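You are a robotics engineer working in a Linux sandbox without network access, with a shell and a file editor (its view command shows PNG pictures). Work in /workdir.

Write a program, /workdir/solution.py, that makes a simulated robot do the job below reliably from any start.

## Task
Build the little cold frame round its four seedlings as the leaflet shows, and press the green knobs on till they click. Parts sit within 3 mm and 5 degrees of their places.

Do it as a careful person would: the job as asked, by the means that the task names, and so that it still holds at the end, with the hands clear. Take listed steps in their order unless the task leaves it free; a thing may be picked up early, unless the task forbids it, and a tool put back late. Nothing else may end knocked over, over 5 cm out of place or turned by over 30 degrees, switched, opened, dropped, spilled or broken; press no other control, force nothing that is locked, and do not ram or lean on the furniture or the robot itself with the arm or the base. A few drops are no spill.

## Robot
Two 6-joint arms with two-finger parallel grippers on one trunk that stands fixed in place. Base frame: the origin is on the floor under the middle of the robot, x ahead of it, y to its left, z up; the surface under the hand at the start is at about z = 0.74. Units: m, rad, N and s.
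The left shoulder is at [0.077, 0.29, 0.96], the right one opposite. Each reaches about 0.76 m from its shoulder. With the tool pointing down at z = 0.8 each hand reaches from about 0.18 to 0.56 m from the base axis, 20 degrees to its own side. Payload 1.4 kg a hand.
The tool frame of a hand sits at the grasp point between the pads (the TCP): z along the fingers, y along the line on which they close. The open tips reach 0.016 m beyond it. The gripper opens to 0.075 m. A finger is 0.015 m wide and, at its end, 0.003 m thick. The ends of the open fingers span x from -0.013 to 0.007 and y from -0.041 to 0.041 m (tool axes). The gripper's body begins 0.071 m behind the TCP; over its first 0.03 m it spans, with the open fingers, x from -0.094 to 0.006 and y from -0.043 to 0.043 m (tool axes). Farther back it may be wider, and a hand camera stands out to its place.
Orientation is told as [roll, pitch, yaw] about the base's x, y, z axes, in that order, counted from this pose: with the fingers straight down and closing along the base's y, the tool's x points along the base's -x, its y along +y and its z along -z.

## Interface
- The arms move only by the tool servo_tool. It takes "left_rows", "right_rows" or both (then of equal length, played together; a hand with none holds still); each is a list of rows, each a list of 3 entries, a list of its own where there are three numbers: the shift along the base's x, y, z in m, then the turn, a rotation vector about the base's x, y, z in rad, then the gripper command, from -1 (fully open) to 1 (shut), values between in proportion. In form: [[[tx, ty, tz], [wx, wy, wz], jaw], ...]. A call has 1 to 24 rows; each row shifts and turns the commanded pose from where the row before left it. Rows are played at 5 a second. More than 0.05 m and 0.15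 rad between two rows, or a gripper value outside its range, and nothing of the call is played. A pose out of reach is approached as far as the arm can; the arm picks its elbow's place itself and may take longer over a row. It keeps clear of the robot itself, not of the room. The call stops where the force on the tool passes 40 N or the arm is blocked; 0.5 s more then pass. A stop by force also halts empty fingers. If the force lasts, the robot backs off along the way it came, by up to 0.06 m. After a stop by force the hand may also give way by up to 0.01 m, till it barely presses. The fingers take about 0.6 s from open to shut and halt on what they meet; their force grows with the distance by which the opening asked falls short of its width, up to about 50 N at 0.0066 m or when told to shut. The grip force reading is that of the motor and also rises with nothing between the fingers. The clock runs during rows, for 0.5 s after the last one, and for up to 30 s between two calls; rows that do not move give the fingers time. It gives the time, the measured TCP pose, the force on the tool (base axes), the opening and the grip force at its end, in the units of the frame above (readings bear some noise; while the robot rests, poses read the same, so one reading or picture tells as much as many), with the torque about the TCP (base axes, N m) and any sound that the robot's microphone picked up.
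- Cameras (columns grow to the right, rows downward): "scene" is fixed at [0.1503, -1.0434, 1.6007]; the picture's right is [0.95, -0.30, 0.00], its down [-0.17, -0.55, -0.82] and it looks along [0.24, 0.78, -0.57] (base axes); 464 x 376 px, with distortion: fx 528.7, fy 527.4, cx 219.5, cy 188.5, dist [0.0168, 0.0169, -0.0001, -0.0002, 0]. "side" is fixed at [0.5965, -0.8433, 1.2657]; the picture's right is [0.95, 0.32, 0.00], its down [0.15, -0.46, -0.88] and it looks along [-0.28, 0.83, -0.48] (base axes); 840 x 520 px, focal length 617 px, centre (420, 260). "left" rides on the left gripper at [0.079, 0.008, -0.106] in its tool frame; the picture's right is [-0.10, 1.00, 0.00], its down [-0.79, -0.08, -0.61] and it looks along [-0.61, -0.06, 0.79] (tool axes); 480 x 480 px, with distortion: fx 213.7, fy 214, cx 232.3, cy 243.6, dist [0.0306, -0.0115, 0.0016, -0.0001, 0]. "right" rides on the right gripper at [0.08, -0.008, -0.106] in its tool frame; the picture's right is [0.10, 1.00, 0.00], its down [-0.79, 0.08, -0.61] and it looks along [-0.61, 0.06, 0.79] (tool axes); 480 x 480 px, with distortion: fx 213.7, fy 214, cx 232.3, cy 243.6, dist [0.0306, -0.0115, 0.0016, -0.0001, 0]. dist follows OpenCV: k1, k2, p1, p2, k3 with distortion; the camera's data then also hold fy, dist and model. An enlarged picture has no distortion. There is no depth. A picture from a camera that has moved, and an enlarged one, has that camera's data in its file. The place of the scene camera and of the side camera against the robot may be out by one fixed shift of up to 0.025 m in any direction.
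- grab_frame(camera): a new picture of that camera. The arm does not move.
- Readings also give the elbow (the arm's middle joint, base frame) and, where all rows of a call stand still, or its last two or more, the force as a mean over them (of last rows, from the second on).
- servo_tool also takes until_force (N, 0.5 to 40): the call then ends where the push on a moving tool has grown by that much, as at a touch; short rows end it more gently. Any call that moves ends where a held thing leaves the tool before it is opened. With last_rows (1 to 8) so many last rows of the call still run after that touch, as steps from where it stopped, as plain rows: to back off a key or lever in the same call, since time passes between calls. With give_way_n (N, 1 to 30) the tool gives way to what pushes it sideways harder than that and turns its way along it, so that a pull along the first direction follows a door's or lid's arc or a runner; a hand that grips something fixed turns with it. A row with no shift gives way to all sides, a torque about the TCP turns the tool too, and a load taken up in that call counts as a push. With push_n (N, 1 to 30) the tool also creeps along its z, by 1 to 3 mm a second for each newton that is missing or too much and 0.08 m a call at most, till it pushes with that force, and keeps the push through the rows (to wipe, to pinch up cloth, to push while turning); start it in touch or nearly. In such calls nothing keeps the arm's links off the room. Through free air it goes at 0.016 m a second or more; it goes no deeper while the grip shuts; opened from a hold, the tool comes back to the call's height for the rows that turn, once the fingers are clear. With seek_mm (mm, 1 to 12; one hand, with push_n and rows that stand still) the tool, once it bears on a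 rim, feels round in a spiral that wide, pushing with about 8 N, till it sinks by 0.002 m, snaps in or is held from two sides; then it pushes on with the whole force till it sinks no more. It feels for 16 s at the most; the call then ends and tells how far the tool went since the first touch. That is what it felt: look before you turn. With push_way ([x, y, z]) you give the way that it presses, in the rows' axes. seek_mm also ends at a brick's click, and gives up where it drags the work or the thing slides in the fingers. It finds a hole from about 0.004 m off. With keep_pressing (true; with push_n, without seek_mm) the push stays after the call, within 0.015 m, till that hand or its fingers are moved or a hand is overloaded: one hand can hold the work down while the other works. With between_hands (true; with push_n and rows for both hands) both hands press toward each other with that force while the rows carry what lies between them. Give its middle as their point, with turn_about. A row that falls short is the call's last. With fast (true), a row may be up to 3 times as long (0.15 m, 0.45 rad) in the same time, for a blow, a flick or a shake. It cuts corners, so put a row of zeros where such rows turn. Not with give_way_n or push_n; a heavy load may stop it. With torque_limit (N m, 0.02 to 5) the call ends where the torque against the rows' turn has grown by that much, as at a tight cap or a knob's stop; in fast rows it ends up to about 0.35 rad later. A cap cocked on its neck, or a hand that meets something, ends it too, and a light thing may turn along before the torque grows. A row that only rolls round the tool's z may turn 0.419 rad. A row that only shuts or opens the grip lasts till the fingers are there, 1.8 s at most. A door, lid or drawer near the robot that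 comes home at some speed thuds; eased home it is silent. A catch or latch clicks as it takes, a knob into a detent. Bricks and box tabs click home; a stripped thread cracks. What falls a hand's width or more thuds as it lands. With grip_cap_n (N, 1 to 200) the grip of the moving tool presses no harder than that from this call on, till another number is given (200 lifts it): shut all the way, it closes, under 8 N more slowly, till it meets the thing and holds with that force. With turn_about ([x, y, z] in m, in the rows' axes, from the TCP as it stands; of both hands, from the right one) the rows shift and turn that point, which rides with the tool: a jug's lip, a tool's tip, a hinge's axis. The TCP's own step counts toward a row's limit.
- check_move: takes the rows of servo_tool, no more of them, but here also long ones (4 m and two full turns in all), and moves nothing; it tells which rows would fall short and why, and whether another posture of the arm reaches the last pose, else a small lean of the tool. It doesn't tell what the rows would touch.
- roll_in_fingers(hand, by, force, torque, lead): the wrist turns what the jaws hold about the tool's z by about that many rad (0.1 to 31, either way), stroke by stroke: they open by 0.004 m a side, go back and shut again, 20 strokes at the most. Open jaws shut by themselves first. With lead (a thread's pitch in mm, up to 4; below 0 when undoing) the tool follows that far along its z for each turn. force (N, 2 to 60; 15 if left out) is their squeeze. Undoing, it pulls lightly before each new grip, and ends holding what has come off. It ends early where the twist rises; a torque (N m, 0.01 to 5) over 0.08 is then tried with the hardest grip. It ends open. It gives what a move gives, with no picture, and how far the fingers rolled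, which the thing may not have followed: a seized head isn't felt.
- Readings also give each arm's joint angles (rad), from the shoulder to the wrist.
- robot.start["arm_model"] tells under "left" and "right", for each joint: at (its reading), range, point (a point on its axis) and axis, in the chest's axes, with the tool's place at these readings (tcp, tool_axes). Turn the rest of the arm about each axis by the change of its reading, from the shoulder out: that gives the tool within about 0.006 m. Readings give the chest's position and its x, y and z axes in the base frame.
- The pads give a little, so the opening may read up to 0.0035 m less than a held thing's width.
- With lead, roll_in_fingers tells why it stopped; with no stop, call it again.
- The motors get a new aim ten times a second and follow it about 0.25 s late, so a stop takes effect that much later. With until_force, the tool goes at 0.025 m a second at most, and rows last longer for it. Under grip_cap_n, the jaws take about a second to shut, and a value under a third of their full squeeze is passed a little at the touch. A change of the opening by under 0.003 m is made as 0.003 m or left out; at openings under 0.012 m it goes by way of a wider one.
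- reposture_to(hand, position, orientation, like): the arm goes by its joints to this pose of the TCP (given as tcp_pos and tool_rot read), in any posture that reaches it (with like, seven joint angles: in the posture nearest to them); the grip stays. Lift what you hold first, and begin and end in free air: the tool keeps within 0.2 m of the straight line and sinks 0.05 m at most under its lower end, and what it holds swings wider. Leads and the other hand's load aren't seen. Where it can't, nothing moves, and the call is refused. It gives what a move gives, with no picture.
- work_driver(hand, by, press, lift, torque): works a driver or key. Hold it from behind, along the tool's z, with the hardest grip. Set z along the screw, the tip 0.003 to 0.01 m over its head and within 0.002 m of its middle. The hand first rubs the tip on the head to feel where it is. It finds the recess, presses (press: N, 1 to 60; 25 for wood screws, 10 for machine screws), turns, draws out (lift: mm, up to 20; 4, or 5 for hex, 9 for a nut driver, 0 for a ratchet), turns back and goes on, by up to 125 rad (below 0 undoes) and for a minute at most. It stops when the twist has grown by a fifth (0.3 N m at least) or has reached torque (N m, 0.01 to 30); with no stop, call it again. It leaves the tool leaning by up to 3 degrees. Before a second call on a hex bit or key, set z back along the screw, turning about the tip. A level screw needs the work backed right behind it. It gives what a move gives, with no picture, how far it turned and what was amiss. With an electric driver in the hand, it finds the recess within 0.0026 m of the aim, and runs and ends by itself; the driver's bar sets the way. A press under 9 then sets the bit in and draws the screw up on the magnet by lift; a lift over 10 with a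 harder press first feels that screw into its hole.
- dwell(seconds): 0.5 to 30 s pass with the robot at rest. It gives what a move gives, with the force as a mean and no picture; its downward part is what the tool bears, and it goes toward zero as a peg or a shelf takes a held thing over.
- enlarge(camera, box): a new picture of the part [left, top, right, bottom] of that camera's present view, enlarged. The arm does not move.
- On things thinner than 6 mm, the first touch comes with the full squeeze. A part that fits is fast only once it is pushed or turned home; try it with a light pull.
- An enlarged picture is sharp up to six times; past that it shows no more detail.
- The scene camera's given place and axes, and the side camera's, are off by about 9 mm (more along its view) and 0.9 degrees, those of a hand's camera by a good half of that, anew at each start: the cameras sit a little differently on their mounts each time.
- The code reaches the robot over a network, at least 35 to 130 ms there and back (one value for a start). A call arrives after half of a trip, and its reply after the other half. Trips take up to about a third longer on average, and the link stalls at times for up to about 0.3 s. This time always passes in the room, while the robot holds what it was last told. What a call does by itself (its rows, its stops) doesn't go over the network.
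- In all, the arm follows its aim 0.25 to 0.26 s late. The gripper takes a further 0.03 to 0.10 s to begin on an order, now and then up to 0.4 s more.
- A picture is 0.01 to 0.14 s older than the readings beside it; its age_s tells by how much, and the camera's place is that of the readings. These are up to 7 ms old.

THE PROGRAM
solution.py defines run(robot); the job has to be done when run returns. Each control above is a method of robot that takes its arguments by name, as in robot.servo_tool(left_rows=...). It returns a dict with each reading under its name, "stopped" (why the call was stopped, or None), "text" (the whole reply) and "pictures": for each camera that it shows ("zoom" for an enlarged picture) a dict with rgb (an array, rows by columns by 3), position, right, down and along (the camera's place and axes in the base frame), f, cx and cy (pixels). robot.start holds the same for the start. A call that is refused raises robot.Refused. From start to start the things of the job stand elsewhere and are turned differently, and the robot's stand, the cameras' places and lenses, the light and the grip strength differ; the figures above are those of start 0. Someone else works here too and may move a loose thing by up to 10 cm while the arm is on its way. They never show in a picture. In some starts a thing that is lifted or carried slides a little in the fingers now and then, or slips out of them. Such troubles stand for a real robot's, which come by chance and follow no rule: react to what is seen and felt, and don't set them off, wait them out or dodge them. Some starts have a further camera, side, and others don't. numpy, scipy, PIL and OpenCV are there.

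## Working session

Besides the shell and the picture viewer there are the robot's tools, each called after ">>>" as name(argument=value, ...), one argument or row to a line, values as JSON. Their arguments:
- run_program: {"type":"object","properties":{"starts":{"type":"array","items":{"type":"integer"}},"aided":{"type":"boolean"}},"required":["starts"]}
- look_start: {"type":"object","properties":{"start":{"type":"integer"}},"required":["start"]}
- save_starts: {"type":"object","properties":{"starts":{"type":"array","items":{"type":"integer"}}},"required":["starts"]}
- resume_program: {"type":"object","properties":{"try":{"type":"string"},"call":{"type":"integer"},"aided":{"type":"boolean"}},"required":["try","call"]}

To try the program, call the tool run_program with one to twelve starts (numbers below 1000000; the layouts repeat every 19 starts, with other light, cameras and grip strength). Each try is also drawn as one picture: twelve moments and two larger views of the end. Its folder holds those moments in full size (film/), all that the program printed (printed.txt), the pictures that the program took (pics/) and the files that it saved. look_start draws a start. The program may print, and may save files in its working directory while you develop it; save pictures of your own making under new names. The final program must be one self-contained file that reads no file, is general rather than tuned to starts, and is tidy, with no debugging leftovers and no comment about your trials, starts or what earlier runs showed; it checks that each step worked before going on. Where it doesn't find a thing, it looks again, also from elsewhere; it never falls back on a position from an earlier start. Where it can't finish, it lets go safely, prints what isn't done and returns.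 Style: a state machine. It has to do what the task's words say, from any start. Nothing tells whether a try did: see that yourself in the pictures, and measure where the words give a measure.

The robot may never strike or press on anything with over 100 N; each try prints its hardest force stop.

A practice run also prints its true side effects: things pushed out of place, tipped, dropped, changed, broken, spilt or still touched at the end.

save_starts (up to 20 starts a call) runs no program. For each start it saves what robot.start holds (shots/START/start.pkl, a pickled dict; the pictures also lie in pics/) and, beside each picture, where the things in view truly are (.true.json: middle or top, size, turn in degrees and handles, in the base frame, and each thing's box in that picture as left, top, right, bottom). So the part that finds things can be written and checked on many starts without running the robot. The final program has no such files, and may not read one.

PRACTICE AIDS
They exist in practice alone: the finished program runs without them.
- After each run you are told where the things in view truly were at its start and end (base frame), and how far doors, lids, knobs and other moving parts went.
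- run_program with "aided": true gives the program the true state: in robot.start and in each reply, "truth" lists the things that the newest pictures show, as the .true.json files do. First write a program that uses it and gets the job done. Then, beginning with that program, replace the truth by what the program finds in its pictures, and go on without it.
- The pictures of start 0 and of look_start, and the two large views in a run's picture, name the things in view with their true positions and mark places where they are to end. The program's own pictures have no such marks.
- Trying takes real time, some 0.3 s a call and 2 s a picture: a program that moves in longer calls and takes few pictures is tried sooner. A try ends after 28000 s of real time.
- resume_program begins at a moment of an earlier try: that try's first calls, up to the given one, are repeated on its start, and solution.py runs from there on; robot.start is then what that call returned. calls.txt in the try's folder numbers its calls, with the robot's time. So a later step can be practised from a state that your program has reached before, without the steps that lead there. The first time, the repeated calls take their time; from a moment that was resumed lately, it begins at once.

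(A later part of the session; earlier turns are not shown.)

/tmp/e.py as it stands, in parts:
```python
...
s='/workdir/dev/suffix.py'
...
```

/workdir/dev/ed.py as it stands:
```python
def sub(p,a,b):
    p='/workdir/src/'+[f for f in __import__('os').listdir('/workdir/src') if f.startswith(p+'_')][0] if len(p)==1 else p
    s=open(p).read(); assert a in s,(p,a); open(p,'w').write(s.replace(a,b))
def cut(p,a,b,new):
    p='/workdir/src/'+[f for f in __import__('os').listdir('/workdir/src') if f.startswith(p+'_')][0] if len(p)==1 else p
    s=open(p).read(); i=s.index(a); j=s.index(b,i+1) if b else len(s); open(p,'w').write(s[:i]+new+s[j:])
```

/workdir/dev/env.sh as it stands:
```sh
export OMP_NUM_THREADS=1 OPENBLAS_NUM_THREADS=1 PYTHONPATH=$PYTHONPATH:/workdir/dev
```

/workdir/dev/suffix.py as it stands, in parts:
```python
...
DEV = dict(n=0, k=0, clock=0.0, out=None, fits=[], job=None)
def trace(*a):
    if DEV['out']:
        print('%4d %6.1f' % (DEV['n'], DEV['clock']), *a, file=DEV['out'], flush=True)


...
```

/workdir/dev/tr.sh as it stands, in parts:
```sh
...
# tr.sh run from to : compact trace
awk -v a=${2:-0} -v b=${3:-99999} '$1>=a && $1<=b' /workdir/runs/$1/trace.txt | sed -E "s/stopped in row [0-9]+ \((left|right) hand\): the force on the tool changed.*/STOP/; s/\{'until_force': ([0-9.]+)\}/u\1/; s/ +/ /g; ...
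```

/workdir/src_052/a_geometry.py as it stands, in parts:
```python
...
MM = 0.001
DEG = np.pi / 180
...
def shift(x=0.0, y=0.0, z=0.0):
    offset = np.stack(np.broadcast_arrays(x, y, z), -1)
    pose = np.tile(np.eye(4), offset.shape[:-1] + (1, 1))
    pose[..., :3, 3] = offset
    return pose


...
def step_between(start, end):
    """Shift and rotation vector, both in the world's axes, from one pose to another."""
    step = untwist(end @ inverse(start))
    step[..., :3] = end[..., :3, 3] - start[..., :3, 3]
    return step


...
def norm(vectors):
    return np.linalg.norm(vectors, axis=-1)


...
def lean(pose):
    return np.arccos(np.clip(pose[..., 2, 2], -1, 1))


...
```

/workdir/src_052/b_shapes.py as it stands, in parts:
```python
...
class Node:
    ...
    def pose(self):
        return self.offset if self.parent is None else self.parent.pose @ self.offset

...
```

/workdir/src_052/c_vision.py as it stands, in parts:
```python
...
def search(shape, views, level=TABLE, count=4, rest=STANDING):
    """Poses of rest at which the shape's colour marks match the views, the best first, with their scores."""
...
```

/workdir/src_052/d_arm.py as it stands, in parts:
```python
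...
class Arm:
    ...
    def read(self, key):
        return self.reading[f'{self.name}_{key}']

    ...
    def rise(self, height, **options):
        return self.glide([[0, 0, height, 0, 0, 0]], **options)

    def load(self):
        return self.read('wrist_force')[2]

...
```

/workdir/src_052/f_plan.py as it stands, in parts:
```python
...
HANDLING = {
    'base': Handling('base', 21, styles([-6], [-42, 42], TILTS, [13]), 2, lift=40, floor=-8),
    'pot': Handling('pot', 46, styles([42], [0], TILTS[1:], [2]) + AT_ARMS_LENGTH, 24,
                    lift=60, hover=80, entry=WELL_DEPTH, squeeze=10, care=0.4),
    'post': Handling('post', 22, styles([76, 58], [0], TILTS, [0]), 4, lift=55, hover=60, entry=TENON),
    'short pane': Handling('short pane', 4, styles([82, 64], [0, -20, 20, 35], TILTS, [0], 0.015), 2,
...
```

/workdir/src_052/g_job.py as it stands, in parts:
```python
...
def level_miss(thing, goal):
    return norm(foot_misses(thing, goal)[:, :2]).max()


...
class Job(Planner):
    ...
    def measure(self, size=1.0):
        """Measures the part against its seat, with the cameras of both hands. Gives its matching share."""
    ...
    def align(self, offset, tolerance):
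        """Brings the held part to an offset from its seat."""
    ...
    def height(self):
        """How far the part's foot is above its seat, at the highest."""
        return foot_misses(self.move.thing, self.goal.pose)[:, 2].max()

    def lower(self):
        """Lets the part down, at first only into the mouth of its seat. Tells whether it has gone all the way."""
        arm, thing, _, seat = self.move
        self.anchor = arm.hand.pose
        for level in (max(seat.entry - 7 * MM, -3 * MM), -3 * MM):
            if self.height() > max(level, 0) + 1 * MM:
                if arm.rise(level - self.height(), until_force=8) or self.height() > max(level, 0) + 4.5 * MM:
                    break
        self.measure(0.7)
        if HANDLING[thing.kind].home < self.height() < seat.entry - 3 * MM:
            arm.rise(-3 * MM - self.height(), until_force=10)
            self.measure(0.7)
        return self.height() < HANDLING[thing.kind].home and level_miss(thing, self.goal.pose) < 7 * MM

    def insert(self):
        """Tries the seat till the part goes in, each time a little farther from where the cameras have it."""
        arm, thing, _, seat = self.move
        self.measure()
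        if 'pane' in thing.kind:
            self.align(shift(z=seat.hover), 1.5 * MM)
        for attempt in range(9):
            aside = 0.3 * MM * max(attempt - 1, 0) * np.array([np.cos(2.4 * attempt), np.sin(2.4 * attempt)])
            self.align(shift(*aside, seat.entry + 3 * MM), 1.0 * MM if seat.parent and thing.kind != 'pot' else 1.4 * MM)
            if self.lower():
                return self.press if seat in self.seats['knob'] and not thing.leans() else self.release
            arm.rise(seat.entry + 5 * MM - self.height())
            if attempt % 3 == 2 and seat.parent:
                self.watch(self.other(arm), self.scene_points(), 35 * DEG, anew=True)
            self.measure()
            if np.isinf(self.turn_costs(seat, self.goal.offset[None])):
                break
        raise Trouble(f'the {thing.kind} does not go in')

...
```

```bash
cd /workdir/dev; . ./env.sh; python lo.py '052*' knob
```

```text
052131  851 knob l try1 tilt  1 cos  0.2 off f  0.5 s  0.3 z 14.0 | drift f -0.3 s -0.2 z -9.8 Fz -0.2 | end f  1.1 z  1.7
052122  732 knob l try1 tilt  2 cos -0.0 off f  0.8 s -0.3 z 14.6 | drift f  0.7 s -0.0 z -8.0 Fz  0.2 | end f -3.1 z -5.2
052131  878 knob l try1 tilt 17 cos  1.0 off f  0.3 s  0.6 z 15.6 | drift f  0.3 s  0.1 z-11.0 Fz  0.8 | end f  1.0 z  2.5
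052133  819 knob r try1 tilt 17 cos  1.0 off f -0.3 s  0.1 z 14.1 | drift f  0.8 s -0.1 z -8.4 Fz  0.7 | end f  1.3 z  2.6
05299  788 knob l try1 tilt 17 cos  1.0 off f  0.3 s -0.6 z 15.1 | drift f -0.4 s  0.5 z-10.1 Fz  0.0 | end f  0.2 z  2.4
052130  693 knob l try1 tilt 18 cos  1.0 off f -0.2 s  0.4 z 14.7 | drift f  0.1 s  0.7 z-11.5 Fz  1.6 | end f  0.3 z  0.9
052124  806 knob l try1 tilt 18 cos  1.0 off f  0.5 s -0.6 z 14.7 | drift f  0.5 s  0.5 z -8.7 Fz -0.2 | end f  1.5 z  1.7
052133  781 knob l try1 tilt 18 cos  1.0 off f -0.3 s  0.4 z 13.9 | drift f -0.7 s  0.6 z -7.5 Fz  0.1 | end f  0.1 z  3.1
052124  881 knob l try1 tilt 18 cos  1.0 off f -0.5 s  0.1 z 13.8 | drift f -0.0 s  0.8 z -8.7 Fz -0.2 | end f  1.4 z  1.5
052130  801 knob l try1 tilt 18 cos  1.0 off f  0.2 s -0.1 z 15.2 | drift f  2.2 s -0.1 z -7.6 Fz  6.6 | end f  2.1 z  8.3
052133  738 knob l try1 tilt 18 cos  1.0 off f  0.4 s -0.4 z 16.3 | drift f -0.5 s  0.8 z-11.2 Fz -0.4 | end f  0.0 z  3.6
052122  614 knob l try1 tilt 19 cos  1.0 off f  0.4 s -0.3 z 12.6 | drift f  0.1 s -0.2 z -7.3 Fz  1.1 | end f  1.3 z  0.1
052122  652 knob l try1 tilt 19 cos  1.0 off f -0.8 s -0.7 z 13.0 | drift f  2.1 s  0.1 z -4.9 Fz  6.8 | end f  1.3 z  0.9
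052132  639 knob l try1 tilt 19 cos  1.0 off f -0.9 s -0.5 z 13.0 | drift f  0.2 s -0.2 z -5.4 Fz  0.2 | end f  0.7 z  1.9
052124  847 knob l try1 tilt 19 cos  1.0 off f -0.1 s -0.5 z 15.4 | drift f -1.0 s -0.3 z -9.4 Fz -0.1 | end f -0.0 z  2.3
05299  753 knob r try1 tilt 19 cos  1.0 off f  0.0 s -0.0 z 14.5 | drift f -1.2 s  0.4 z -8.9 Fz  0.7 | end f  1.3 z  2.2
052132  677 knob l try1 tilt 19 cos  1.0 off f -0.7 s -0.5 z 13.7 | drift f  0.6 s -0.1 z -7.7 Fz  0.9 | end f  0.7 z  1.9
052121  689 knob l try1 tilt 19 cos  1.0 off f  0.0 s  1.0 z 13.6 | drift f  0.7 s  0.5 z -7.7 Fz  1.1 | end f  0.4 z -0.1
052132  709 knob l try1 tilt 19 cos  1.0 off f  1.0 s  0.2 z 14.6 | drift f -0.7 s -0.2 z -9.2 Fz  0.6 | end f  0.9 z  0.7
052131  915 knob r try1 tilt 20 cos  1.0 off f  0.0 s -0.5 z 15.6 | drift f  0.9 s  0.2 z -8.9 Fz  1.4 | end f  4.0 z -0.1
052122  695 knob l try1 tilt 20 cos  1.0 off f  0.7 s -0.2 z 14.8 | drift f -0.1 s -0.6 z -9.7 Fz  1.1 | end f  1.4 z  0.9
052130  834 knob r try1 tilt 20 cos  1.0 off f  0.4 s  0.1 z 14.6 | drift f  0.2 s -0.4 z -9.1 Fz -0.3 | end f  1.0 z  1.6
05299  826 knob r try1 tilt 30 cos  1.0 off f -0.4 s -0.3 z 13.9 | drift f  1.4 s -0.3 z -6.3 Fz  0.0 | end f  1.5 z  1.7
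052133  700 knob r try1 tilt 30 cos  1.0 off f  0.4 s  0.4 z 16.4 | drift f -0.7 s -0.2 z-12.9 Fz -0.2 | end f  1.7 z  1.2
052132  743 knob l try1 tilt 31 cos  1.0 off f -0.1 s  0.3 z 16.3 | drift f  0.1 s -0.0 z-11.5 Fz -0.5 | end f  1.4 z  0.8
052121  643 knob r try1 tilt 31 cos  1.0 off f  0.3 s  0.7 z 15.2 | drift f  2.4 s -1.3 z -5.5 Fz  1.4 | end f  1.6 z  8.7
052121  649 knob r try2 tilt 31 cos  1.0 off f  0.3 s -0.2 z 15.2 | drift f -1.3 s  1.0 z -3.7 Fz  0.6 | end f  1.1 z  0.6
052124  767 knob l try1 tilt 31 cos  1.0 off f -0.7 s  0.9 z 16.3 | drift f  0.0 s  0.4 z -9.9 Fz  0.3 | end f  1.0 z  1.1
052121  607 knob l try1 tilt 31 cos  1.0 off f -0.3 s -0.1 z 15.4 | drift f -1.0 s  0.1 z-10.7 Fz  0.9 | end f  3.4 z  0.3
052121  572 knob l try1 tilt 33 cos  1.0 off f  0.8 s  0.9 z 16.3 | drift f  0.6 s -1.7 z-10.3 Fz  1.4 | end f  1.1 z  1.3
05299  713 knob r try1 tilt 40 cos  1.0 off f -0.2 s  0.1 z 13.6 | drift f -0.4 s -0.3 z -6.3 Fz  0.6 | end f  0.7 z  1.4
052131  713 knob r try1 tilt 40 cos  1.0 off f -0.3 s  0.6 z 13.5 | drift f  3.6 s  1.0 z -4.4 Fz  2.6 | end f  6.4 z  8.4
052131  752 knob r try2 tilt 40 cos  1.0 off f  0.3 s -1.2 z 15.3 | drift f  2.7 s -0.2 z -5.9 Fz  3.1 | end f -2.9 z  9.8
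052131  763 knob r try3 tilt 40 cos  1.0 off f -0.6 s -0.5 z 14.4 | drift f  1.3 s  0.7 z -5.8 Fz  1.3 | end f  5.7 z  8.5
052131  786 knob r try4 tilt 40 cos  1.0 off f  1.1 s  0.1 z 15.4 | drift f  0.9 s -0.1 z -5.2 Fz  2.6 | end f  1.3 z 11.3
052130  723 knob l try1 tilt 41 cos  1.0 off f  0.5 s -0.4 z 13.3 | drift f  3.1 s  0.8 z -3.3 Fz  4.3 | end f  2.7 z 10.1
052130  735 knob l try2 tilt 41 cos  1.0 off f -0.8 s  0.1 z 13.4 | drift f  1.3 s -0.1 z -4.3 Fz -0.2 | end f  0.6 z 10.3
052130  746 knob l try3 tilt 41 cos  1.0 off f -0.3 s  0.1 z 13.0 | drift f  0.7 s -0.4 z -3.9 Fz  0.0 | end f  0.8 z  9.8
052130  763 knob l try4 tilt 41 cos  1.0 off f  0.4 s  1.7 z 14.8 | drift f  0.3 s  0.1 z -8.7 Fz  1.3 | end f  2.0 z  0.8
```

```bash
cd /workdir/dev; . ./env.sh; cat > sp.py <<'E'
import re,glob,sys,os,numpy as np
num=lambda s:np.array([float(x) for x in re.findall(r'-?\d+\.?\d*(?:e-?\d+)?',s)])
for d in sorted(glob.glob('/workdir/runs/'+sys.argv[1])):
    L=open(d+'/trace.txt').read().split('\n'); kind=None; seq=None; pos={}; last=None
    out=[]
    for l in L:
        if 'STATE grasp' in l: kind=l.split('grasp')[1].split('[')[0].strip()+' '+l.split()[-1]
        if 'STATE' in l:
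            if seq and (sum(s.startswith('u8') for s in seq)>2 or any(s.startswith('P') for s in seq) or sum(s.startswith('off') for s in seq)>2): print(os.path.basename(d)[9:],n,kind,' '.join(seq))
            seq=[] if 'STATE insert' in l else None; n=l.split()[0]; last=None
        if ' rows ' in l:
            p=num(re.search(r'at (\[.*?\])',l).group(1)); h=l.split()[2]; F=num(re.search(r'F (\[.*?\])',l).group(1))
            if seq is not None and "'until_force': 8}" in l:
                dd=p-pos[h]
                if last!='u8': seq.append('| off z%.0f'%off[2])
                seq.append('u8(%.1f,%.1f,F%.0f%s)'%(np.hypot(*dd[:2]),dd[2],F[2],'!' if 'push' in l or 'touch' in l else '')); last='u8'
            elif seq is not None and last=='end' and int(l.split()[0])==m+1 and "'until_force': 10}" in l:
                dd=p-pos[h]; seq.append('P(%.1f,%.1f,F%.0f)'%(np.hypot(*dd[:2]),dd[2],F[2])); last='u8'
            else: last=None
            pos[h]=p
        if ' off ' in l:
            off=num(l.split('off')[1]); m=int(l.split()[0])
            if seq is not None and last=='u8': seq.append('=z%.1f m%.1f'%(off[2],off[-1])); last='end'
E
python sp.py '052*'
```

```text
121 636 right knob 30 | off z15 u8(2.7,-5.5,F1) =z8.7 m1.6 | off z15 u8(1.6,-3.7,F1) u8(2.1,-4.8,F7) =z0.6 m1.1
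122 468 left long pane 40 | off z94 u8(4.6,-4.1,F4) =z90.3 m6.6 P(5.0,5.4,F-0) | off z96 u8(0.8,-11.5,F0) u8(0.2,-84.6,F2) =z0.0 m0.4
122 511 left long pane 30 | off z95 u8(5.0,-5.9,F4) =z90.2 m8.3 P(7.8,4.9,F-0) | off z95 u8(1.6,-8.6,F1) u8(1.0,-87.1,F2) =z-0.3 m1.3
124 309 right post 50 | off z17 u8(1.4,-3.8,F1) =z14.7 m1.3 P(1.6,4.0,F-1) =z17.2 m0.8 | off z17 u8(1.1,-6.8,F0) u8(0.8,-12.0,F4) =z0.2 m0.6
130 239 right pot 20 | off z12 u8(0.4,-5.5,F-0) =z6.0 m0.3 P(0.9,-6.5,F7) =z0.0 m0.3
130 303 right post 50 | off z16 u8(0.4,-3.8,F1) u8(0.6,-0.6,F0) =z12.8 m0.5 P(1.3,6.0,F-1) | off z19 u8(0.8,-9.4,F0) u8(0.8,-10.9,F4) =z0.3 m0.9
130 464 left short pane 40 | off z97 u8(3.4,-6.3,F5) =z91.0 m6.2 P(3.8,3.2,F-0) | off z97 u8(1.4,-4.6,F-0) =z92.7 m3.1 P(2.9,2.5,F0) | off z95 u8(0.9,-12.1,F-0) u8(1.0,-82.5,F0) =z1.1 m1.3
130 714 left knob 40 | off z13 u8(3.2,-3.3,F4) =z10.1 m2.7 P(3.1,3.6,F0) | off z13 u8(1.3,-4.3,F-0) =z10.3 m0.7 P(1.5,4.5,F-1) | off z13 u8(0.9,-3.9,F0) =z9.8 m0.8 P(0.8,9.9,F-1) | off z15 u8(0.3,-8.7,F1) u8(2.5,-5.8,F5) =z0.8 m2.2
130 793 left knob 20 | off z15 u8(2.2,-7.6,F7) =z8.3 m2.2 P(0.7,-7.7,F-0) =z0.1 m1.8
131 301 right post 50 | off z17 u8(0.7,-4.5,F4) u8(2.4,-0.6,F-1) =z12.6 m0.5 P(4.5,6.3,F-1) | off z17 u8(0.6,-4.4,F0) =z14.0 m0.9 P(0.7,3.9,F-1) | off z19 u8(0.7,-9.9,F-0) u8(1.1,-10.1,F4) =z0.6 m0.4
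131 370 left post 50 | off z18 u8(0.6,-5.4,F3) u8(0.8,-0.3,F0) =z14.0 m0.8 P(1.5,3.6,F-2) | off z17 u8(0.1,-5.2,F1) u8(0.9,-13.1,F3) =z0.4 m0.3
131 701 right knob 40 | off z13 u8(3.8,-4.4,F3) =z8.4 m6.5 P(7.7,-1.3,F11) =z7.3 m15.0 P(13.0,1.0,F1) | off z15 u8(2.7,-5.9,F3) =z9.8 m3.3 P(0.8,0.8,F0) | off z14 u8(1.5,-5.8,F1) u8(7.7,-0.8,F7) =z8.5 m5.7 P(7.2,-3.7,F10) =z7.3 m14.3 P(13.5,0.1,F1) | off z15 u8(0.9,-5.2,F3) =z11.3 m1.3
132 217 right pot 50 | off z13 u8(0.8,-5.6,F0) =z8.1 m0.3 P(1.8,8.2,F-1) | off z13 u8(0.4,-6.7,F0) u8(1.5,-7.6,F3) =z0.5 m1.7
132 774 left lid 20 | off z8 u8(1.3,-2.4,F-1) =z6.4 m2.6 | off z9 u8(0.9,-1.0,F-1) =z5.4 m2.2 P(0.7,3.1,F0) | off z9 u8(0.3,-7.3,F1) u8(0.9,-0.8,F-1) =z1.1 m0.5
133 110 right pot 20 | off z13 u8(1.8,-5.5,F-0) =z7.7 m2.9 P(0.7,8.0,F-1) | off z14 u8(0.6,-8.3,F-0) u8(0.6,-6.7,F5) =z0.3 m0.3
133 354 right post 30 | off z17 u8(0.5,-4.8,F6) =z13.6 m1.0 P(1.9,4.5,F-1) | off z18 u8(0.5,-8.7,F1) u8(0.9,-9.1,F4) =z0.3 m0.5
133 539 left long pane 30 | off z96 u8(0.5,-6.0,F1) =z89.9 m1.6 P(3.2,5.3,F1) | off z95 u8(0.7,-11.0,F2) u8(1.0,-83.6,F0) =z1.4 m1.3
99 134 right pot 20 | off z12 u8(0.8,-5.5,F0) =z6.4 m0.6 P(0.9,-6.3,F3) =z0.4 m0.6
99 438 right short pane 50 | off z95 u8(3.3,-4.7,F3) =z91.3 m5.7 P(3.8,3.6,F-1) | off z95 u8(4.4,-4.1,F6) =z91.5 m7.1 P(5.3,1.0,F-2) | off z96 u8(4.1,-5.6,F4) =z91.2 m6.5 P(2.9,1.5,F-1) | off z95 u8(1.2,-10.7,F1) u8(0.6,-84.9,F2) =z0.3 m1.9
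99 544 left short pane 20 | off z95 u8(0.9,-2.1,F-1) =z93.0 m1.5 P(0.3,1.6,F1) =z93.8 m0.6 | off z94 u8(1.1,-9.0,F0) u8(0.7,-85.7,F-0) =z-0.1 m0.8
```

```bash
cd /workdir/dev; . ./env.sh; cat ed.py; cat build.py; python - <<'E'
from ed import *
cut('g','    def lower(self):','    def insert(self):','''    def lower(self):
        """Lets the part down, at first only into the mouth of its seat. Tells whether it has gone all the way; else it is raised again.

        A part that is held up makes the soft wrist swerve. A hand that merely trails its command is sent on.
        """
        arm, thing, _, seat = self.move
        self.anchor, orders = arm.hand.pose, []
        home, mouth = HANDLING[thing.kind].home, max(seat.entry - 7 * MM, -3 * MM)

        def sink(level, force):
            orders.append(self.height() - level)
            return np.inf if arm.rise(-orders[-1], until_force=force) else norm((arm.hand.pose - self.anchor)[:2, 3])

        swerve, inside = sink(mouth, 8), max(mouth, 0) + 4.5 * MM
        if self.height() > inside and swerve < 1.6 * MM and arm.load() < 4:
            swerve = sink(mouth, 8)
        if 1 * MM < self.height() < inside and swerve < 3 * MM:
            sink(-3 * MM, 8)
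        self.measure(0.7)
        if home < self.height() < seat.entry - 3 * MM and level_miss(thing, self.goal.pose) < 4.5 * MM:
            sink(-3 * MM, 10)
            self.measure(0.7)
        if self.height() < home and level_miss(thing, self.goal.pose) < 7 * MM:
            return True
        arm.rise(min(sum(orders), seat.entry + 18 * MM - self.height()) + 2 * MM)
        return False

''')
E
sed -n '/def lower/,/def press/p' ../src/g_job.py
```

```text
def sub(p,a,b):
    p='/workdir/src/'+[f for f in __import__('os').listdir('/workdir/src') if f.startswith(p+'_')][0] if len(p)==1 else p
    s=open(p).read(); assert a in s,(p,a); open(p,'w').write(s.replace(a,b))
def cut(p,a,b,new):
    p='/workdir/src/'+[f for f in __import__('os').listdir('/workdir/src') if f.startswith(p+'_')][0] if len(p)==1 else p
    s=open(p).read(); i=s.index(a); j=s.index(b,i+1) if b else len(s); open(p,'w').write(s[:i]+new+s[j:])
import glob,re,sys
src=''.join(re.sub(r'^from [a-z]_\w+ import \*\n','\n',open(f).read()) for f in sorted(glob.glob('/workdir/src/[a-z]_*.py')))
for extra in sys.argv[1:]: src+=(extra+'\n') if '=' in extra else open(f'/workdir/dev/{extra}.py').read()
open('/workdir/solution.py','w').write(src); compile(src,'solution.py','exec'); print(src.count('\n'),'lines')
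    def lower(self):
        """Lets the part down, at first only into the mouth of its seat. Tells whether it has gone all the way; else it is raised again.

        A part that is held up makes the soft wrist swerve. A hand that merely trails its command is sent on.
        """
        arm, thing, _, seat = self.move
        self.anchor, orders = arm.hand.pose, []
        home, mouth = HANDLING[thing.kind].home, max(seat.entry - 7 * MM, -3 * MM)

        def sink(level, force):
            orders.append(self.height() - level)
            return np.inf if arm.rise(-orders[-1], until_force=force) else norm((arm.hand.pose - self.anchor)[:2, 3])

        swerve, inside = sink(mouth, 8), max(mouth, 0) + 4.5 * MM
        if self.height() > inside and swerve < 1.6 * MM and arm.load() < 4:
            swerve = sink(mouth, 8)
        if 1 * MM < self.height() < inside and swerve < 3 * MM:
            sink(-3 * MM, 8)
        self.measure(0.7)
        if home < self.height() < seat.entry - 3 * MM and level_miss(thing, self.goal.pose) < 4.5 * MM:
            sink(-3 * MM, 10)
            self.measure(0.7)
        if self.height() < home and level_miss(thing, self.goal.pose) < 7 * MM:
            return True
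        arm.rise(min(sum(orders), seat.entry + 18 * MM - self.height()) + 2 * MM)
        return False

    def insert(self):
        """Tries the seat till the part goes in, each time a little farther from where the cameras have it."""
        arm, thing, _, seat = self.move
        self.measure()
        if 'pane' in thing.kind:
            self.align(shift(z=seat.hover), 1.5 * MM)
        for attempt in range(9):
            aside = 0.3 * MM * max(attempt - 1, 0) * np.array([np.cos(2.4 * attempt), np.sin(2.4 * attempt)])
            self.align(shift(*aside, seat.entry + 3 * MM), 1.0 * MM if seat.parent and thing.kind != 'pot' else 1.4 * MM)
            if self.lower():
                return self.press if seat in self.seats['knob'] and not thing.leans() else self.release
            arm.rise(seat.entry + 5 * MM - self.height())
            if attempt % 3 == 2 and seat.parent:
                self.watch(self.other(arm), self.scene_points(), 35 * DEG, anew=True)
            self.measure()
            if np.isinf(self.turn_costs(seat, self.goal.offset[None])):
                break
        raise Trouble(f'the {thing.kind} does not go in')

    def press(self):
```

```bash
cd /workdir/dev; . ./env.sh; python - <<'E'
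from ed import *
sub('g','''            arm.rise(seat.entry + 5 * MM - self.height())
''','')
E
cat > win.py <<'E'

def window(self):
    arm, thing, _, seat = self.move
    self.measure()
    u = arm.hand.pose[:2, 2] / norm(arm.hand.pose[:2, 2])
    for f in WIN:
        self.align(shift(*u * f * MM, seat.entry + 3 * MM), 0.7 * MM)
        e = step_between(self.goal.pose, thing.pose); n = DEV['n']
        ok = self.lower()
        print(n, 'aim %.1f at f %.1f s %.1f z %.1f' % (f, e[:2] @ u * 1000, (u[0] * e[1] - u[1] * e[0]) * 1000, e[2] * 1000), (e[3:5] / DEG).round(1), ok, 'calls', DEV['n'] - n, 'tilt %.0f' % (180 - lean(arm.hand.pose) / DEG))
        if ok:
            arm.rise(seat.entry + 14 * MM)
        self.measure()
    return None
Job.insert = window
E
python build.py suffix win "WIN=[-1,-2,0,-1.5,-0.5,-2.5,-1,0.5,-2,0]" "RESUME='/workdir/runs/052_start131/snaps/701.pkl'" "SETBACKS=0"
```

```text
2509 lines
```

>>> resume_program(
  try="052_start131",
  call=701,
)

```text
start 131: the program ran to its end; ended at 908 s after 227 calls; force stops 0; side effects: frame knob is still touched; picture: runs/053_start131/film.png
truly, at the start (base frame, m): frame base middle [0.489, 0.064, 0.751], turned -89.0 degrees; potted seedling middle [0.554, -0.385, 0.776], turned -47.0 degrees; potted seedling middle [0.461, -0.32, 0.776], turned -139.0 degrees; potted seedling middle [0.665, 0.059, 0.776], turned -13.0 degrees; potted seedling middle [0.37, -0.325, 0.776], turned -151.0 degrees; corner post middle [0.599, -0.104, 0.814], turned -172.0 degrees; corner post middle [0.607, -0.159, 0.814], turned 98.0 degrees; corner post middle [0.614, -0.215, 0.814], turned -172.0 degrees; corner post middle [0.622, -0.27, 0.814], turned 98.0 degrees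; short pane middle [0.524, 0.274, 0.791], turned -73.0 degrees; short pane middle [0.562, 0.285, 0.791], turned -73.0 degrees; long pane middle [0.601, 0.297, 0.791], turned -73.0 degrees; long pane middle [0.639, 0.308, 0.791], turned -73.0 degrees; top frame middle [0.382, 0.368, 0.748], turned -95.0 degrees; frame lid middle [0.413, -0.125, 0.755], turned -77.0 degrees; frame lid middle [0.361, -0.227, 0.755], turned -94.0 degrees
truly, at the end (base frame, m): frame base middle [0.467, 0.064, 0.751], turned -81.0 degrees; potted seedling middle [0.444, 0.019, 0.788], turned 8.0 degrees; potted seedling middle [0.431, 0.101, 0.788], turned -86.0 degrees; potted seedling middle [0.491, 0.11, 0.788], turned -78.0 degrees; potted seedling middle [0.504, 0.026, 0.788], turned -173.0 degrees; corner post middle [0.517, 0.168, 0.814], turned -171.0 degrees; corner post middle [0.418, -0.041, 0.814], turned 9.0 degrees; corner post middle [0.388, 0.147, 0.814], turned -80.0 degrees; corner post middle [0.546, -0.02, 0.814], turned 99.0 degrees; short pane middle [0.483, -0.03, 0.807], turned 9.0 degrees; short pane middle [0.453, 0.157, 0.807], turned 9.0 degrees; long pane middle [0.403, 0.054, 0.807], turned -81.0 degrees; long pane middle [0.532, 0.075, 0.807], turned -81.0 degrees; top frame middle [0.468, 0.064, 0.862], turned -81.0 degrees; frame lid middle [0.413, -0.125, 0.755], turned -77.0 degrees; frame lid middle [0.361, -0.227, 0.755], turned -94.0 degrees
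719 aim -1.0 at f -1.0 s 0.1 z 13.3 [ 0.4 -1. ] True calls 4 tilt 44
765 aim -2.0 at f -1.5 s -0.0 z 14.2 [-0.1 -0.4] True calls 5 tilt 43
802 aim 0.0 at f 0.5 s -0.4 z 16.4 [-0.2 -0. ] True calls 4 tilt 42
819 aim -1.5 at f -2.1 s 0.2 z 15.0 [-0.4  0.3] True calls 4 tilt 43
831 aim -0.5 at f -0.8 s 0.3 z 15.7 [-0.5  0.4] False calls 5 tilt 43
854 aim -2.5 at f -2.7 s 0.2 z 13.6 [-0.  -0.6] False calls 4 tilt 42
860 aim -1.0 at f -1.2 s 0.3 z 14.3 [-1.1  2. ] True calls 4 tilt 43
872 aim 0.5 at f 0.4 s -0.1 z 15.0 [-0.7  0.9] False calls 4 tilt 47
904 aim -2.0 at f -1.7 s 0.3 z 16.5 [ 0.4 -1.3] True calls 4 tilt 47
921 aim 0.0 at f -0.0 s -0.2 z 13.3 [-0.7  1.7] False calls 5 tilt 47
done {'pot': 4, 'post': 4, 'short pane': 2, 'long pane': 2, 'frame': 1, 'knob': 0, 'lid': 0} cpu 41 mem 148
```

```bash
cd /workdir/dev; . ./env.sh; python sp.py '053*' ; grep -n "u8\|until_force': 8" -A2 ../runs/053_start131/trace.txt | grep -v fit | cut -c1-150 | sed "s/{'until_force': /u/" | head -70; python build.py suffix win "WIN=[-1,-2,0,-1.5,-0.5,-2.5,-1,0.5,-2,0]" "RESUME='/workdir/runs/052_start130/snaps/714.pkl'" "SETBACKS=0"
```

```text
20: 720  777.0     r 1 rows u8} at [544.5, -20.5, 903.3] F [0.1, 0.0, 1.0] w 20.1 g 50.9  
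21: 721  778.0     r 1 rows u8} at [546.1, -19.0, 894.8] F [0.7, 0.5, 3.9] w 20.1 g 50.8  
23- 723  778.0       off [3.12 1.35 0.75] [ 2.26 -4.23 -0.38] miss 3.4
--
65: 766  805.4     r 1 rows u8} at [542.3, -20.2, 903.0] F [0.1, 0.0, 0.7] w 20.1 g 50.9  
66: 767  806.2     r 1 rows u8} at [543.4, -19.7, 898.8] F [0.1, 0.6, 0.2] w 20.1 g 51.1  
67: 768  807.1     r 1 rows u8} at [545.2, -18.2, 894.5] F [-0.8, 1.0, 3.5] w 20.1 g 51.0  
69- 770  807.1       off [0.18 0.13 1.29] [-0.55  0.48 -0.13] miss 0.2
--
101: 803  828.1     r 1 rows u8} at [543.3, -19.2, 901.0] F [-0.6, -1.2, 0.1] w 20.1 g 50.5  
102: 804  829.0     r 1 rows u8} at [545.6, -17.6, 894.4] F [-0.8, -0.7, 2.7] w 20.1 g 51.1  
104- 806  829.0       off [4.13 1.89 0.55] [ 1.65 -2.   -0.25] miss 4.5
--
117: 820  836.9     r 1 rows u8} at [543.2, -19.5, 899.9] F [-1.6, -1.4, 0.1] w 20.1 g 51.0  
118: 821  837.8     r 1 rows u8} at [544.7, -18.6, 894.4] F [-0.4, -0.6, 3.4] w 20.1 g 51.5  
120- 823  837.8       off [-0.13  0.16  1.41] [ 0.59 -2.16 -0.03] miss 0.2
--
128: 832  846.0     r 1 rows u8} at [545.2, -19.6, 902.1] F [-1.1, -0.1, 1.0] w 20.1 g 51.3  
129: 833  847.0     r 1 rows u8} at [551.9, -15.7, 901.1] F [-3.6, -2.4, 6.6] w 20.1 g 51.4  
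131- 835  847.0       off [5.28 2.42 7.97] [ 2.23 -4.26 -0.68] miss 5.8
--
150: 855  860.9     r 1 rows u8} at [545.0, -19.6, 903.1] F [-1.7, -0.6, 3.1] w 20.1 g 51.4  
152- 857  860.9       off [-2.03 -0.79 10.19] [ 0.07 -0.3  -0.6 ] miss 2.2
--
155: 861  866.1     r 1 rows u8} at [543.1, -20.4, 902.0] F [0.7, -0.3, 1.1] w 20.1 g 50.7  
156: 862  867.1     r 1 rows u8} at [544.3, -19.0, 894.2] F [-0.8, -0.7, 3.3] w 20.1 g 50.7  
158- 864  867.1       off [-0.6   0.03  1.76] [ 0.86 -1.79 -0.33] miss 0.6
--
166: 873  874.9     r 1 rows u8} at [546.9, -18.6, 904.0] F [0.1, -0.3, 1.3] w 20.1 g 50.9  
168- 875  874.9       off [ 5.66  2.64 10.64] [ 0.5  -0.82  0.06] miss 6.2
--
197: 905  894.5     r 1 rows u8} at [542.1, -19.1, 900.8] F [-1.4, -1.6, 0.8] w 20.1 g 51.1  
198: 906  895.5     r 1 rows u8} at [544.1, -18.2, 894.6] F [-0.2, -0.3, 4.0] w 20.1 g 51.0  
200- 908  895.5       off [5.7  3.18 1.23] [ 3.22 -5.85  0.15] miss 6.5
--
214: 922  906.2     r 1 rows u8} at [546.3, -19.3, 903.3] F [-0.4, 0.0, 1.5] w 19.7 g 51.1  
215: 923  907.0     r 1 rows u8} at [549.8, -16.8, 902.8] F [-1.5, -1.1, 4.6] w 19.7 g 51.3  
217- 925  907.0       off [ 2.29  0.99 10.37] [ 1.91 -1.68 -0.77] miss 2.5
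2509 lines
```

>>> resume_program(
  try="052_start130",
  call=714,
)

```text
start 130: the program ran to its end; ended at 1014 s after 223 calls; force stops 0; side effects: frame knob is still touched; picture: runs/054_start130/film.png
truly, at the start (base frame, m): frame base middle [0.429, 0.036, 0.751], turned -177.0 degrees; potted seedling middle [0.402, -0.134, 0.776], turned -78.0 degrees; potted seedling middle [0.371, -0.323, 0.776], turned -18.0 degrees; potted seedling middle [0.369, -0.226, 0.776], turned 72.0 degrees; potted seedling middle [0.259, -0.411, 0.776], turned 162.0 degrees; corner post middle [0.514, -0.116, 0.814], turned 179.0 degrees; corner post middle [0.513, -0.172, 0.814], turned 89.0 degrees; corner post middle [0.512, -0.228, 0.814], turned 179.0 degrees; corner post middle [0.511, -0.284, 0.814], turned 89.0 degrees; short pane middle [0.432, 0.255, 0.791], turned -92.0 degrees; short pane middle [0.472, 0.254, 0.791], turned -92.0 degrees; long pane middle [0.511, 0.252, 0.791], turned -92.0 degrees; long pane middle [0.551, 0.251, 0.791], turned -92.0 degrees; top frame middle [0.309, 0.309, 0.748], turned -88.0 degrees; frame lid middle [0.268, -0.123, 0.755], turned 84.0 degrees; frame lid middle [0.268, -0.228, 0.755], turned -96.0 degrees
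truly, at the end (base frame, m): frame base middle [0.429, 0.036, 0.751], turned -177.0 degrees; potted seedling middle [0.388, 0.004, 0.788], turned -14.0 degrees; potted seedling middle [0.385, 0.063, 0.788], turned -29.0 degrees; potted seedling middle [0.474, 0.009, 0.788], turned 61.0 degrees; potted seedling middle [0.47, 0.068, 0.788], turned 140.0 degrees; corner post middle [0.52, 0.106, 0.814], turned -177.0 degrees; corner post middle [0.338, -0.035, 0.814], turned 3.0 degrees; corner post middle [0.331, 0.095, 0.814], turned -87.0 degrees; corner post middle [0.527, -0.024, 0.814], turned 93.0 degrees; short pane middle [0.523, 0.041, 0.807], turned -87.0 degrees; short pane middle [0.334, 0.03, 0.807], turned -87.0 degrees; long pane middle [0.433, -0.03, 0.807], turned 3.0 degrees; long pane middle [0.426, 0.1, 0.807], turned 3.0 degrees; top frame middle [0.429, 0.035, 0.862], turned -177.0 degrees; frame lid middle [0.268, -0.123, 0.755], turned 84.0 degrees; frame lid middle [0.268, -0.228, 0.755], turned -96.0 degrees
719 aim -1.0 at f -1.2 s -0.3 z 15.3 [-1.4 -0.7] True calls 4 tilt 43
750 aim -2.0 at f -1.5 s -0.0 z 14.3 [-1.  -1.2] True calls 5 tilt 44
768 aim 0.0 at f 0.2 s -0.1 z 15.0 [-0.2 -0.2] True calls 4 tilt 44
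781 aim -1.5 at f -1.9 s -0.1 z 14.6 [0.5 1. ] True calls 5 tilt 45
804 aim -0.5 at f -0.0 s -0.6 z 14.6 [-0.  -0.1] False calls 5 tilt 45
827 aim -2.5 at f -2.1 s 0.1 z 13.2 [ 0.2 -0.3] True calls 5 tilt 46
867 aim -1.0 at f -1.0 s 0.3 z 15.8 [-0.2  0.1] True calls 4 tilt 45
878 aim 0.5 at f 0.5 s -0.4 z 15.2 [ 0.1 -0. ] False calls 5 tilt 45
900 aim -2.0 at f -1.6 s -0.2 z 14.2 [-0.3 -0.1] False calls 4 tilt 45
930 aim 0.0 at f -0.7 s 0.6 z 14.3 [0.4 0.4] True calls 4 tilt 45
done {'pot': 4, 'post': 4, 'short pane': 2, 'long pane': 2, 'frame': 1, 'knob': 1, 'lid': 0} cpu 50 mem 150
```

```bash
cd /workdir/dev; . ./env.sh; python lo.py '052*' pane | cut -c1-140; python lo.py '052*' post | awk '{print}' | cut -c1-140 | tail -24
```

```text
052130  631 long  l try1 tilt 10 cos -0.9 off f  0.2 s  0.2 z 93.5 | drift f  1.3 s -0.7 z -8.5 Fz  0.1 | end f  0.3 z -0.7
052121  494 long  l try1 tilt 10 cos -0.8 off f  0.3 s -0.4 z 95.2 | drift f -1.0 s -0.4 z -9.4 Fz  0.0 | end f -0.8 z -0.2
052121  421 short l try1 tilt 20 cos  0.8 off f  0.1 s -0.9 z 95.1 | drift f  0.1 s -0.0 z-10.2 Fz  0.5 | end f  0.6 z  0.1
052124  591 short l try1 tilt 20 cos  1.0 off f -0.7 s -0.7 z 94.4 | drift f -0.6 s -0.2 z -8.6 Fz  0.9 | end f  0.9 z -0.2
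052130  553 short l try1 tilt 20 cos  0.8 off f  0.0 s  0.7 z 94.8 | drift f  0.2 s  0.1 z -7.0 Fz  0.4 | end f  0.4 z -0.3
05299  555 short l try1 tilt 20 cos  0.6 off f  0.5 s -0.9 z 95.0 | drift f  0.5 s -0.7 z -2.1 Fz -0.8 | end f  0.8 z 93.0
05299  564 short l try2 tilt 20 cos  0.6 off f -0.6 s -0.1 z 93.8 | drift f -0.6 s -1.0 z -9.0 Fz  0.3 | end f -0.8 z -0.1
052132  449 short l try1 tilt 20 cos  0.7 off f -0.3 s -0.4 z 94.1 | drift f -1.3 s  0.3 z-10.0 Fz  0.5 | end f -0.9 z  1.4
052132  496 short l try1 tilt 20 cos  0.9 off f -0.1 s -0.3 z 95.1 | drift f -0.2 s  0.8 z -8.2 Fz -0.5 | end f -0.8 z -0.0
05299  418 short l try1 tilt 20 cos  0.6 off f  0.1 s  0.6 z 94.6 | drift f  0.1 s -0.5 z-10.5 Fz  1.3 | end f  0.1 z  0.4
052121  461 long  l try1 tilt 20 cos  0.7 off f  0.2 s  0.1 z 94.8 | drift f -0.3 s -0.4 z -8.3 Fz  0.6 | end f  0.4 z -0.3
052132  582 long  l try1 tilt 20 cos  0.7 off f -0.3 s -0.0 z 94.8 | drift f -0.6 s -0.4 z -9.5 Fz  0.7 | end f -0.0 z -0.3
052131  572 short l try1 tilt 20 cos  0.9 off f  0.8 s  0.1 z 93.7 | drift f  0.6 s  0.4 z -7.6 Fz  0.9 | end f  1.1 z  0.5
052124  547 short l try1 tilt 20 cos  0.8 off f -1.4 s  0.4 z 94.4 | drift f  0.3 s -0.5 z -7.6 Fz -0.4 | end f  0.2 z -0.6
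052133  613 long  l try1 tilt 20 cos  0.8 off f -0.9 s  0.7 z 93.0 | drift f -0.2 s -0.1 z -7.7 Fz  0.2 | end f -1.0 z  0.1
052133  519 short l try1 tilt 20 cos  0.9 off f  0.6 s -0.1 z 95.8 | drift f -0.2 s -0.5 z-10.9 Fz  1.1 | end f  1.0 z -0.3
052122  410 short l try1 tilt 20 cos  0.9 off f -0.8 s -0.2 z 93.6 | drift f -1.1 s  0.2 z -8.1 Fz  0.1 | end f -0.3 z  0.3
052121  392 short l try1 tilt 20 cos  0.6 off f -0.1 s -0.0 z 94.8 | drift f -0.0 s -0.5 z -9.7 Fz  0.0 | end f  0.2 z -0.2
052124  690 long  l try1 tilt 20 cos  0.3 off f -0.7 s  0.2 z 94.3 | drift f -0.1 s  0.5 z -7.5 Fz  0.9 | end f -0.7 z -0.2
052122  447 short l try1 tilt 20 cos  1.0 off f  0.2 s -0.4 z 95.4 | drift f -0.5 s  0.3 z-11.9 Fz  0.5 | end f -0.8 z -0.4
05299  642 long  l try1 tilt 30 cos  0.9 off f  0.0 s -0.7 z 96.8 | drift f -0.8 s  1.2 z-11.4 Fz  0.7 | end f -0.7 z  0.0
052132  543 long  l try1 tilt 30 cos  0.5 off f -0.5 s  0.5 z 95.8 | drift f  0.3 s -0.6 z-11.6 Fz -0.1 | end f -0.1 z -0.4
052133  557 long  l try1 tilt 30 cos  0.6 off f  0.5 s -0.6 z 95.6 | drift f  0.5 s  0.0 z -6.0 Fz  1.3 | end f  0.9 z 89.9
052133  578 long  l try2 tilt 30 cos  0.6 off f -0.9 s  0.2 z 95.0 | drift f  0.7 s -0.2 z-11.0 Fz  1.5 | end f -0.3 z  1.4
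052131  640 long  l try1 tilt 30 cos  0.7 off f  0.4 s  0.2 z 93.8 | drift f -0.4 s -0.5 z -7.3 Fz  0.4 | end f  0.0 z  0.5
052130  594 long  l try1 tilt 30 cos  0.7 off f  0.3 s  0.3 z 96.9 | drift f -0.1 s  0.5 z-13.2 Fz -0.4 | end f  0.9 z  0.1
052133  484 short l try1 tilt 30 cos  0.6 off f  0.7 s -0.5 z 94.7 | drift f -0.4 s  1.4 z-11.0 Fz  0.5 | end f  0.2 z  1.8
052122  535 long  l try1 tilt 32 cos  0.3 off f  0.8 s -0.3 z 94.6 | drift f  4.9 s -1.0 z -5.9 Fz  4.3 | end f  8.1 z 90.2
052122  552 long  l try2 tilt 32 cos  0.3 off f  0.6 s  0.6 z 94.7 | drift f  0.6 s -1.5 z -8.6 Fz  1.0 | end f -0.0 z -0.3
052131  534 short l try1 tilt 39 cos  0.7 off f  0.0 s  0.1 z 95.0 | drift f -0.9 s -0.3 z-10.3 Fz -1.3 | end f  0.0 z -0.1
052131  604 long  l try1 tilt 40 cos  0.5 off f  0.8 s  0.0 z 95.5 | drift f  0.0 s -0.4 z-11.8 Fz  0.4 | end f  0.8 z  1.9
05299  595 long  l try1 tilt 40 cos  0.8 off f -0.7 s -0.4 z 93.8 | drift f -0.3 s  0.2 z -8.1 Fz  0.7 | end f  0.6 z  1.3
052124  635 long  l try1 tilt 41 cos  0.3 off f -0.9 s  0.2 z 95.3 | drift f  0.9 s -0.4 z-12.5 Fz  0.2 | end f -0.8 z  1.1
052122  482 long  l try1 tilt 41 cos  0.3 off f -0.1 s -0.8 z 93.7 | drift f  4.6 s -0.2 z -4.1 Fz  4.3 | end f  6.5 z 90.3
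052122  493 long  l try2 tilt 41 cos  0.3 off f -0.0 s  0.1 z 96.0 | drift f  0.5 s  0.6 z-11.5 Fz  0.2 | end f  0.4 z  0.0
052130  490 short l try1 tilt 41 cos  0.5 off f  0.4 s -0.1 z 96.6 | drift f  3.3 s -0.9 z -6.3 Fz  4.8 | end f  6.1 z 91.0
052130  510 short l try2 tilt 41 cos  0.5 off f  0.7 s -0.6 z 97.0 | drift f  0.9 s -1.1 z -4.6 Fz -0.4 | end f  2.3 z 92.7
052130  520 short l try3 tilt 41 cos  0.5 off f  0.7 s  0.3 z 95.3 | drift f -0.3 s -0.9 z-12.1 Fz -0.3 | end f  0.4 z  1.1
05299  478 short r try1 tilt 49 cos  0.6 off f  0.5 s  1.0 z 95.3 | drift f  3.1 s -1.0 z -4.7 Fz  3.3 | end f  5.7 z 91.3
05299  494 short r try2 tilt 49 cos  0.6 off f -1.1 s -0.2 z 94.8 | drift f  4.4 s -0.0 z -4.1 Fz  5.7 | end f  6.9 z 91.5
05299  510 short r try3 tilt 49 cos  0.6 off f -0.6 s  0.0 z 96.1 | drift f  4.1 s  0.0 z -5.6 Fz  4.4 | end f  6.3 z 91.2
05299  522 short r try4 tilt 49 cos  0.6 off f  0.5 s -0.8 z 95.1 | drift f -0.9 s  0.7 z-10.7 Fz  0.9 | end f  1.2 z  0.3
052133  327 post r try1 tilt 31 cos  0.9 off f  0.5 s  1.1 z 17.4 | drift f -0.5 s -0.6 z -7.4 Fz -0.2 | end f  0.6 z  0.6
052131  246 post r try1 tilt 40 cos  0.9 off f  0.5 s -0.3 z 17.6 | drift f -0.3 s -0.6 z -9.6 Fz  0.3 | end f  0.5 z  0.2
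052124  368 post r try1 tilt 40 cos  0.8 off f  0.0 s  0.3 z 17.5 | drift f -0.5 s -1.5 z -8.5 Fz  0.2 | end f  0.3 z  0.4
052131  467 post r try1 tilt 40 cos  0.7 off f -0.7 s -0.8 z 19.3 | drift f  0.6 s  0.9 z -8.9 Fz -0.2 | end f  0.1 z  0.9
052121  233 post r try1 tilt 40 cos  0.7 off f -0.9 s  0.2 z 16.6 | drift f  0.5 s  0.6 z -5.9 Fz  1.3 | end f  0.1 z  0.3
052124  438 post r try1 tilt 41 cos  0.7 off f  0.0 s -0.9 z 19.1 | drift f  0.3 s  0.4 z-10.6 Fz  0.6 | end f  0.8 z  0.6
05299  271 post r try1 tilt 41 cos  0.8 off f  0.4 s -0.4 z 16.7 | drift f  0.1 s -0.4 z -7.2 Fz  0.3 | end f  0.6 z  0.4
052124  465 post l try1 tilt 41 cos  0.5 off f -0.5 s -0.1 z 19.0 | drift f  0.5 s -0.2 z -9.0 Fz  0.1 | end f -0.2 z  0.4
052130  378 post r try1 tilt 41 cos  0.9 off f  0.0 s -0.5 z 18.1 | drift f  0.2 s  0.3 z -7.4 Fz  0.4 | end f  1.1 z  0.1
052122  290 post l try1 tilt 41 cos -0.1 off f -0.2 s  0.4 z 17.9 | drift f  0.7 s -0.2 z -9.2 Fz  0.3 | end f  0.2 z  0.2
052122  352 post l try1 tilt 41 cos  0.5 off f -0.7 s -0.2 z 17.4 | drift f  0.4 s  0.6 z -5.9 Fz  0.6 | end f  0.0 z  0.5
052132  362 post l try1 tilt 42 cos  0.6 off f -0.6 s  0.8 z 18.1 | drift f  0.3 s -1.1 z -8.2 Fz  0.8 | end f -0.5 z  0.5
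052131  310 post r try1 tilt 51 cos  0.7 off f  0.5 s -0.5 z 16.9 | drift f  0.0 s  0.7 z -4.5 Fz  4.3 | end f  0.1 z 12.6
052131  332 post r try2 tilt 51 cos  0.7 off f -0.5 s -0.1 z 17.1 | drift f  0.2 s  0.6 z -4.4 Fz  0.5 | end f  0.2 z 14.0
052131  353 post r try3 tilt 51 cos  0.7 off f -0.3 s -0.6 z 19.1 | drift f -0.7 s  0.2 z -9.9 Fz -0.1 | end f  0.2 z  0.6
052130  318 post r try1 tilt 51 cos  0.8 off f  0.1 s -1.1 z 16.0 | drift f  0.1 s -0.4 z -3.8 Fz  0.8 | end f  0.0 z 12.8
052130  331 post r try2 tilt 51 cos  0.8 off f -0.0 s -1.0 z 19.3 | drift f  0.6 s -0.5 z -9.4 Fz  0.0 | end f  0.7 z  0.3
052122  263 post r try1 tilt 51 cos  0.9 off f -0.4 s -0.1 z 20.0 | drift f -0.0 s  0.7 z-10.0 Fz  0.0 | end f  0.1 z  0.8
052124  328 post r try1 tilt 52 cos  0.9 off f -0.7 s  0.7 z 17.0 | drift f  1.4 s -0.2 z -3.8 Fz  1.2 | end f  1.1 z 14.7
052124  337 post r try2 tilt 52 cos  0.9 off f  0.7 s -0.3 z 17.2 | drift f -1.1 s  0.1 z -6.8 Fz  0.2 | end f  0.3 z  0.2
052132  280 post r try1 tilt 52 cos  0.7 off f  0.2 s -0.7 z 18.4 | drift f -0.3 s  0.7 z-10.7 Fz -0.6 | end f  0.4 z  0.5
052131  391 post l try1 tilt 52 cos  0.7 off f  0.8 s -0.6 z 18.0 | drift f  0.1 s  0.6 z -5.4 Fz  2.6 | end f  0.4 z 14.0
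052131  409 post l try2 tilt 52 cos  0.7 off f -0.7 s -0.7 z 17.4 | drift f  0.1 s -0.0 z -5.2 Fz  0.7 | end f -0.2 z  0.4
052131  434 post r try1 tilt 61 cos  0.8 off f -0.4 s  0.4 z 17.0 | drift f  0.0 s  0.1 z -7.7 Fz  0.6 | end f  0.4 z  0.9
```

```bash
cd /workdir/dev; . ./env.sh; grep "STATE insert" ../runs/052_start13[01]/trace.txt | tail -42 | awk '{print $1,$2}' | tr '\n' ' ' | sed 's#../runs/052_start##g; s#/trace.txt##g'; python build.py suffix win "WIN=[-1,1,-2,2,0,-1.5,1.5,-2.5,2.5,-3,1,-2]" "RESUME='/workdir/runs/052_start130/snaps/793.pkl'" "SETBACKS=0"; rm -rf ../runs/053* ../runs/054*
```

```text
130: 79 130: 157 130: 175 130: 202 130: 239 130: 275 130: 303 130: 348 130: 398 130: 427 130: 464 130: 540 130: 573 130: 617 130: 649 130: 677 130: 714 130: 793 130: 825 130: 857 130: 884 131: 89 131: 111 131: 136 131: 175 131: 204 131: 234 131: 264 131: 301 131: 370 131: 427 131: 453 131: 504 131: 564 131: 591 131: 628 131: 656 131: 701 131: 842 131: 871 131: 907 2509 lines
```

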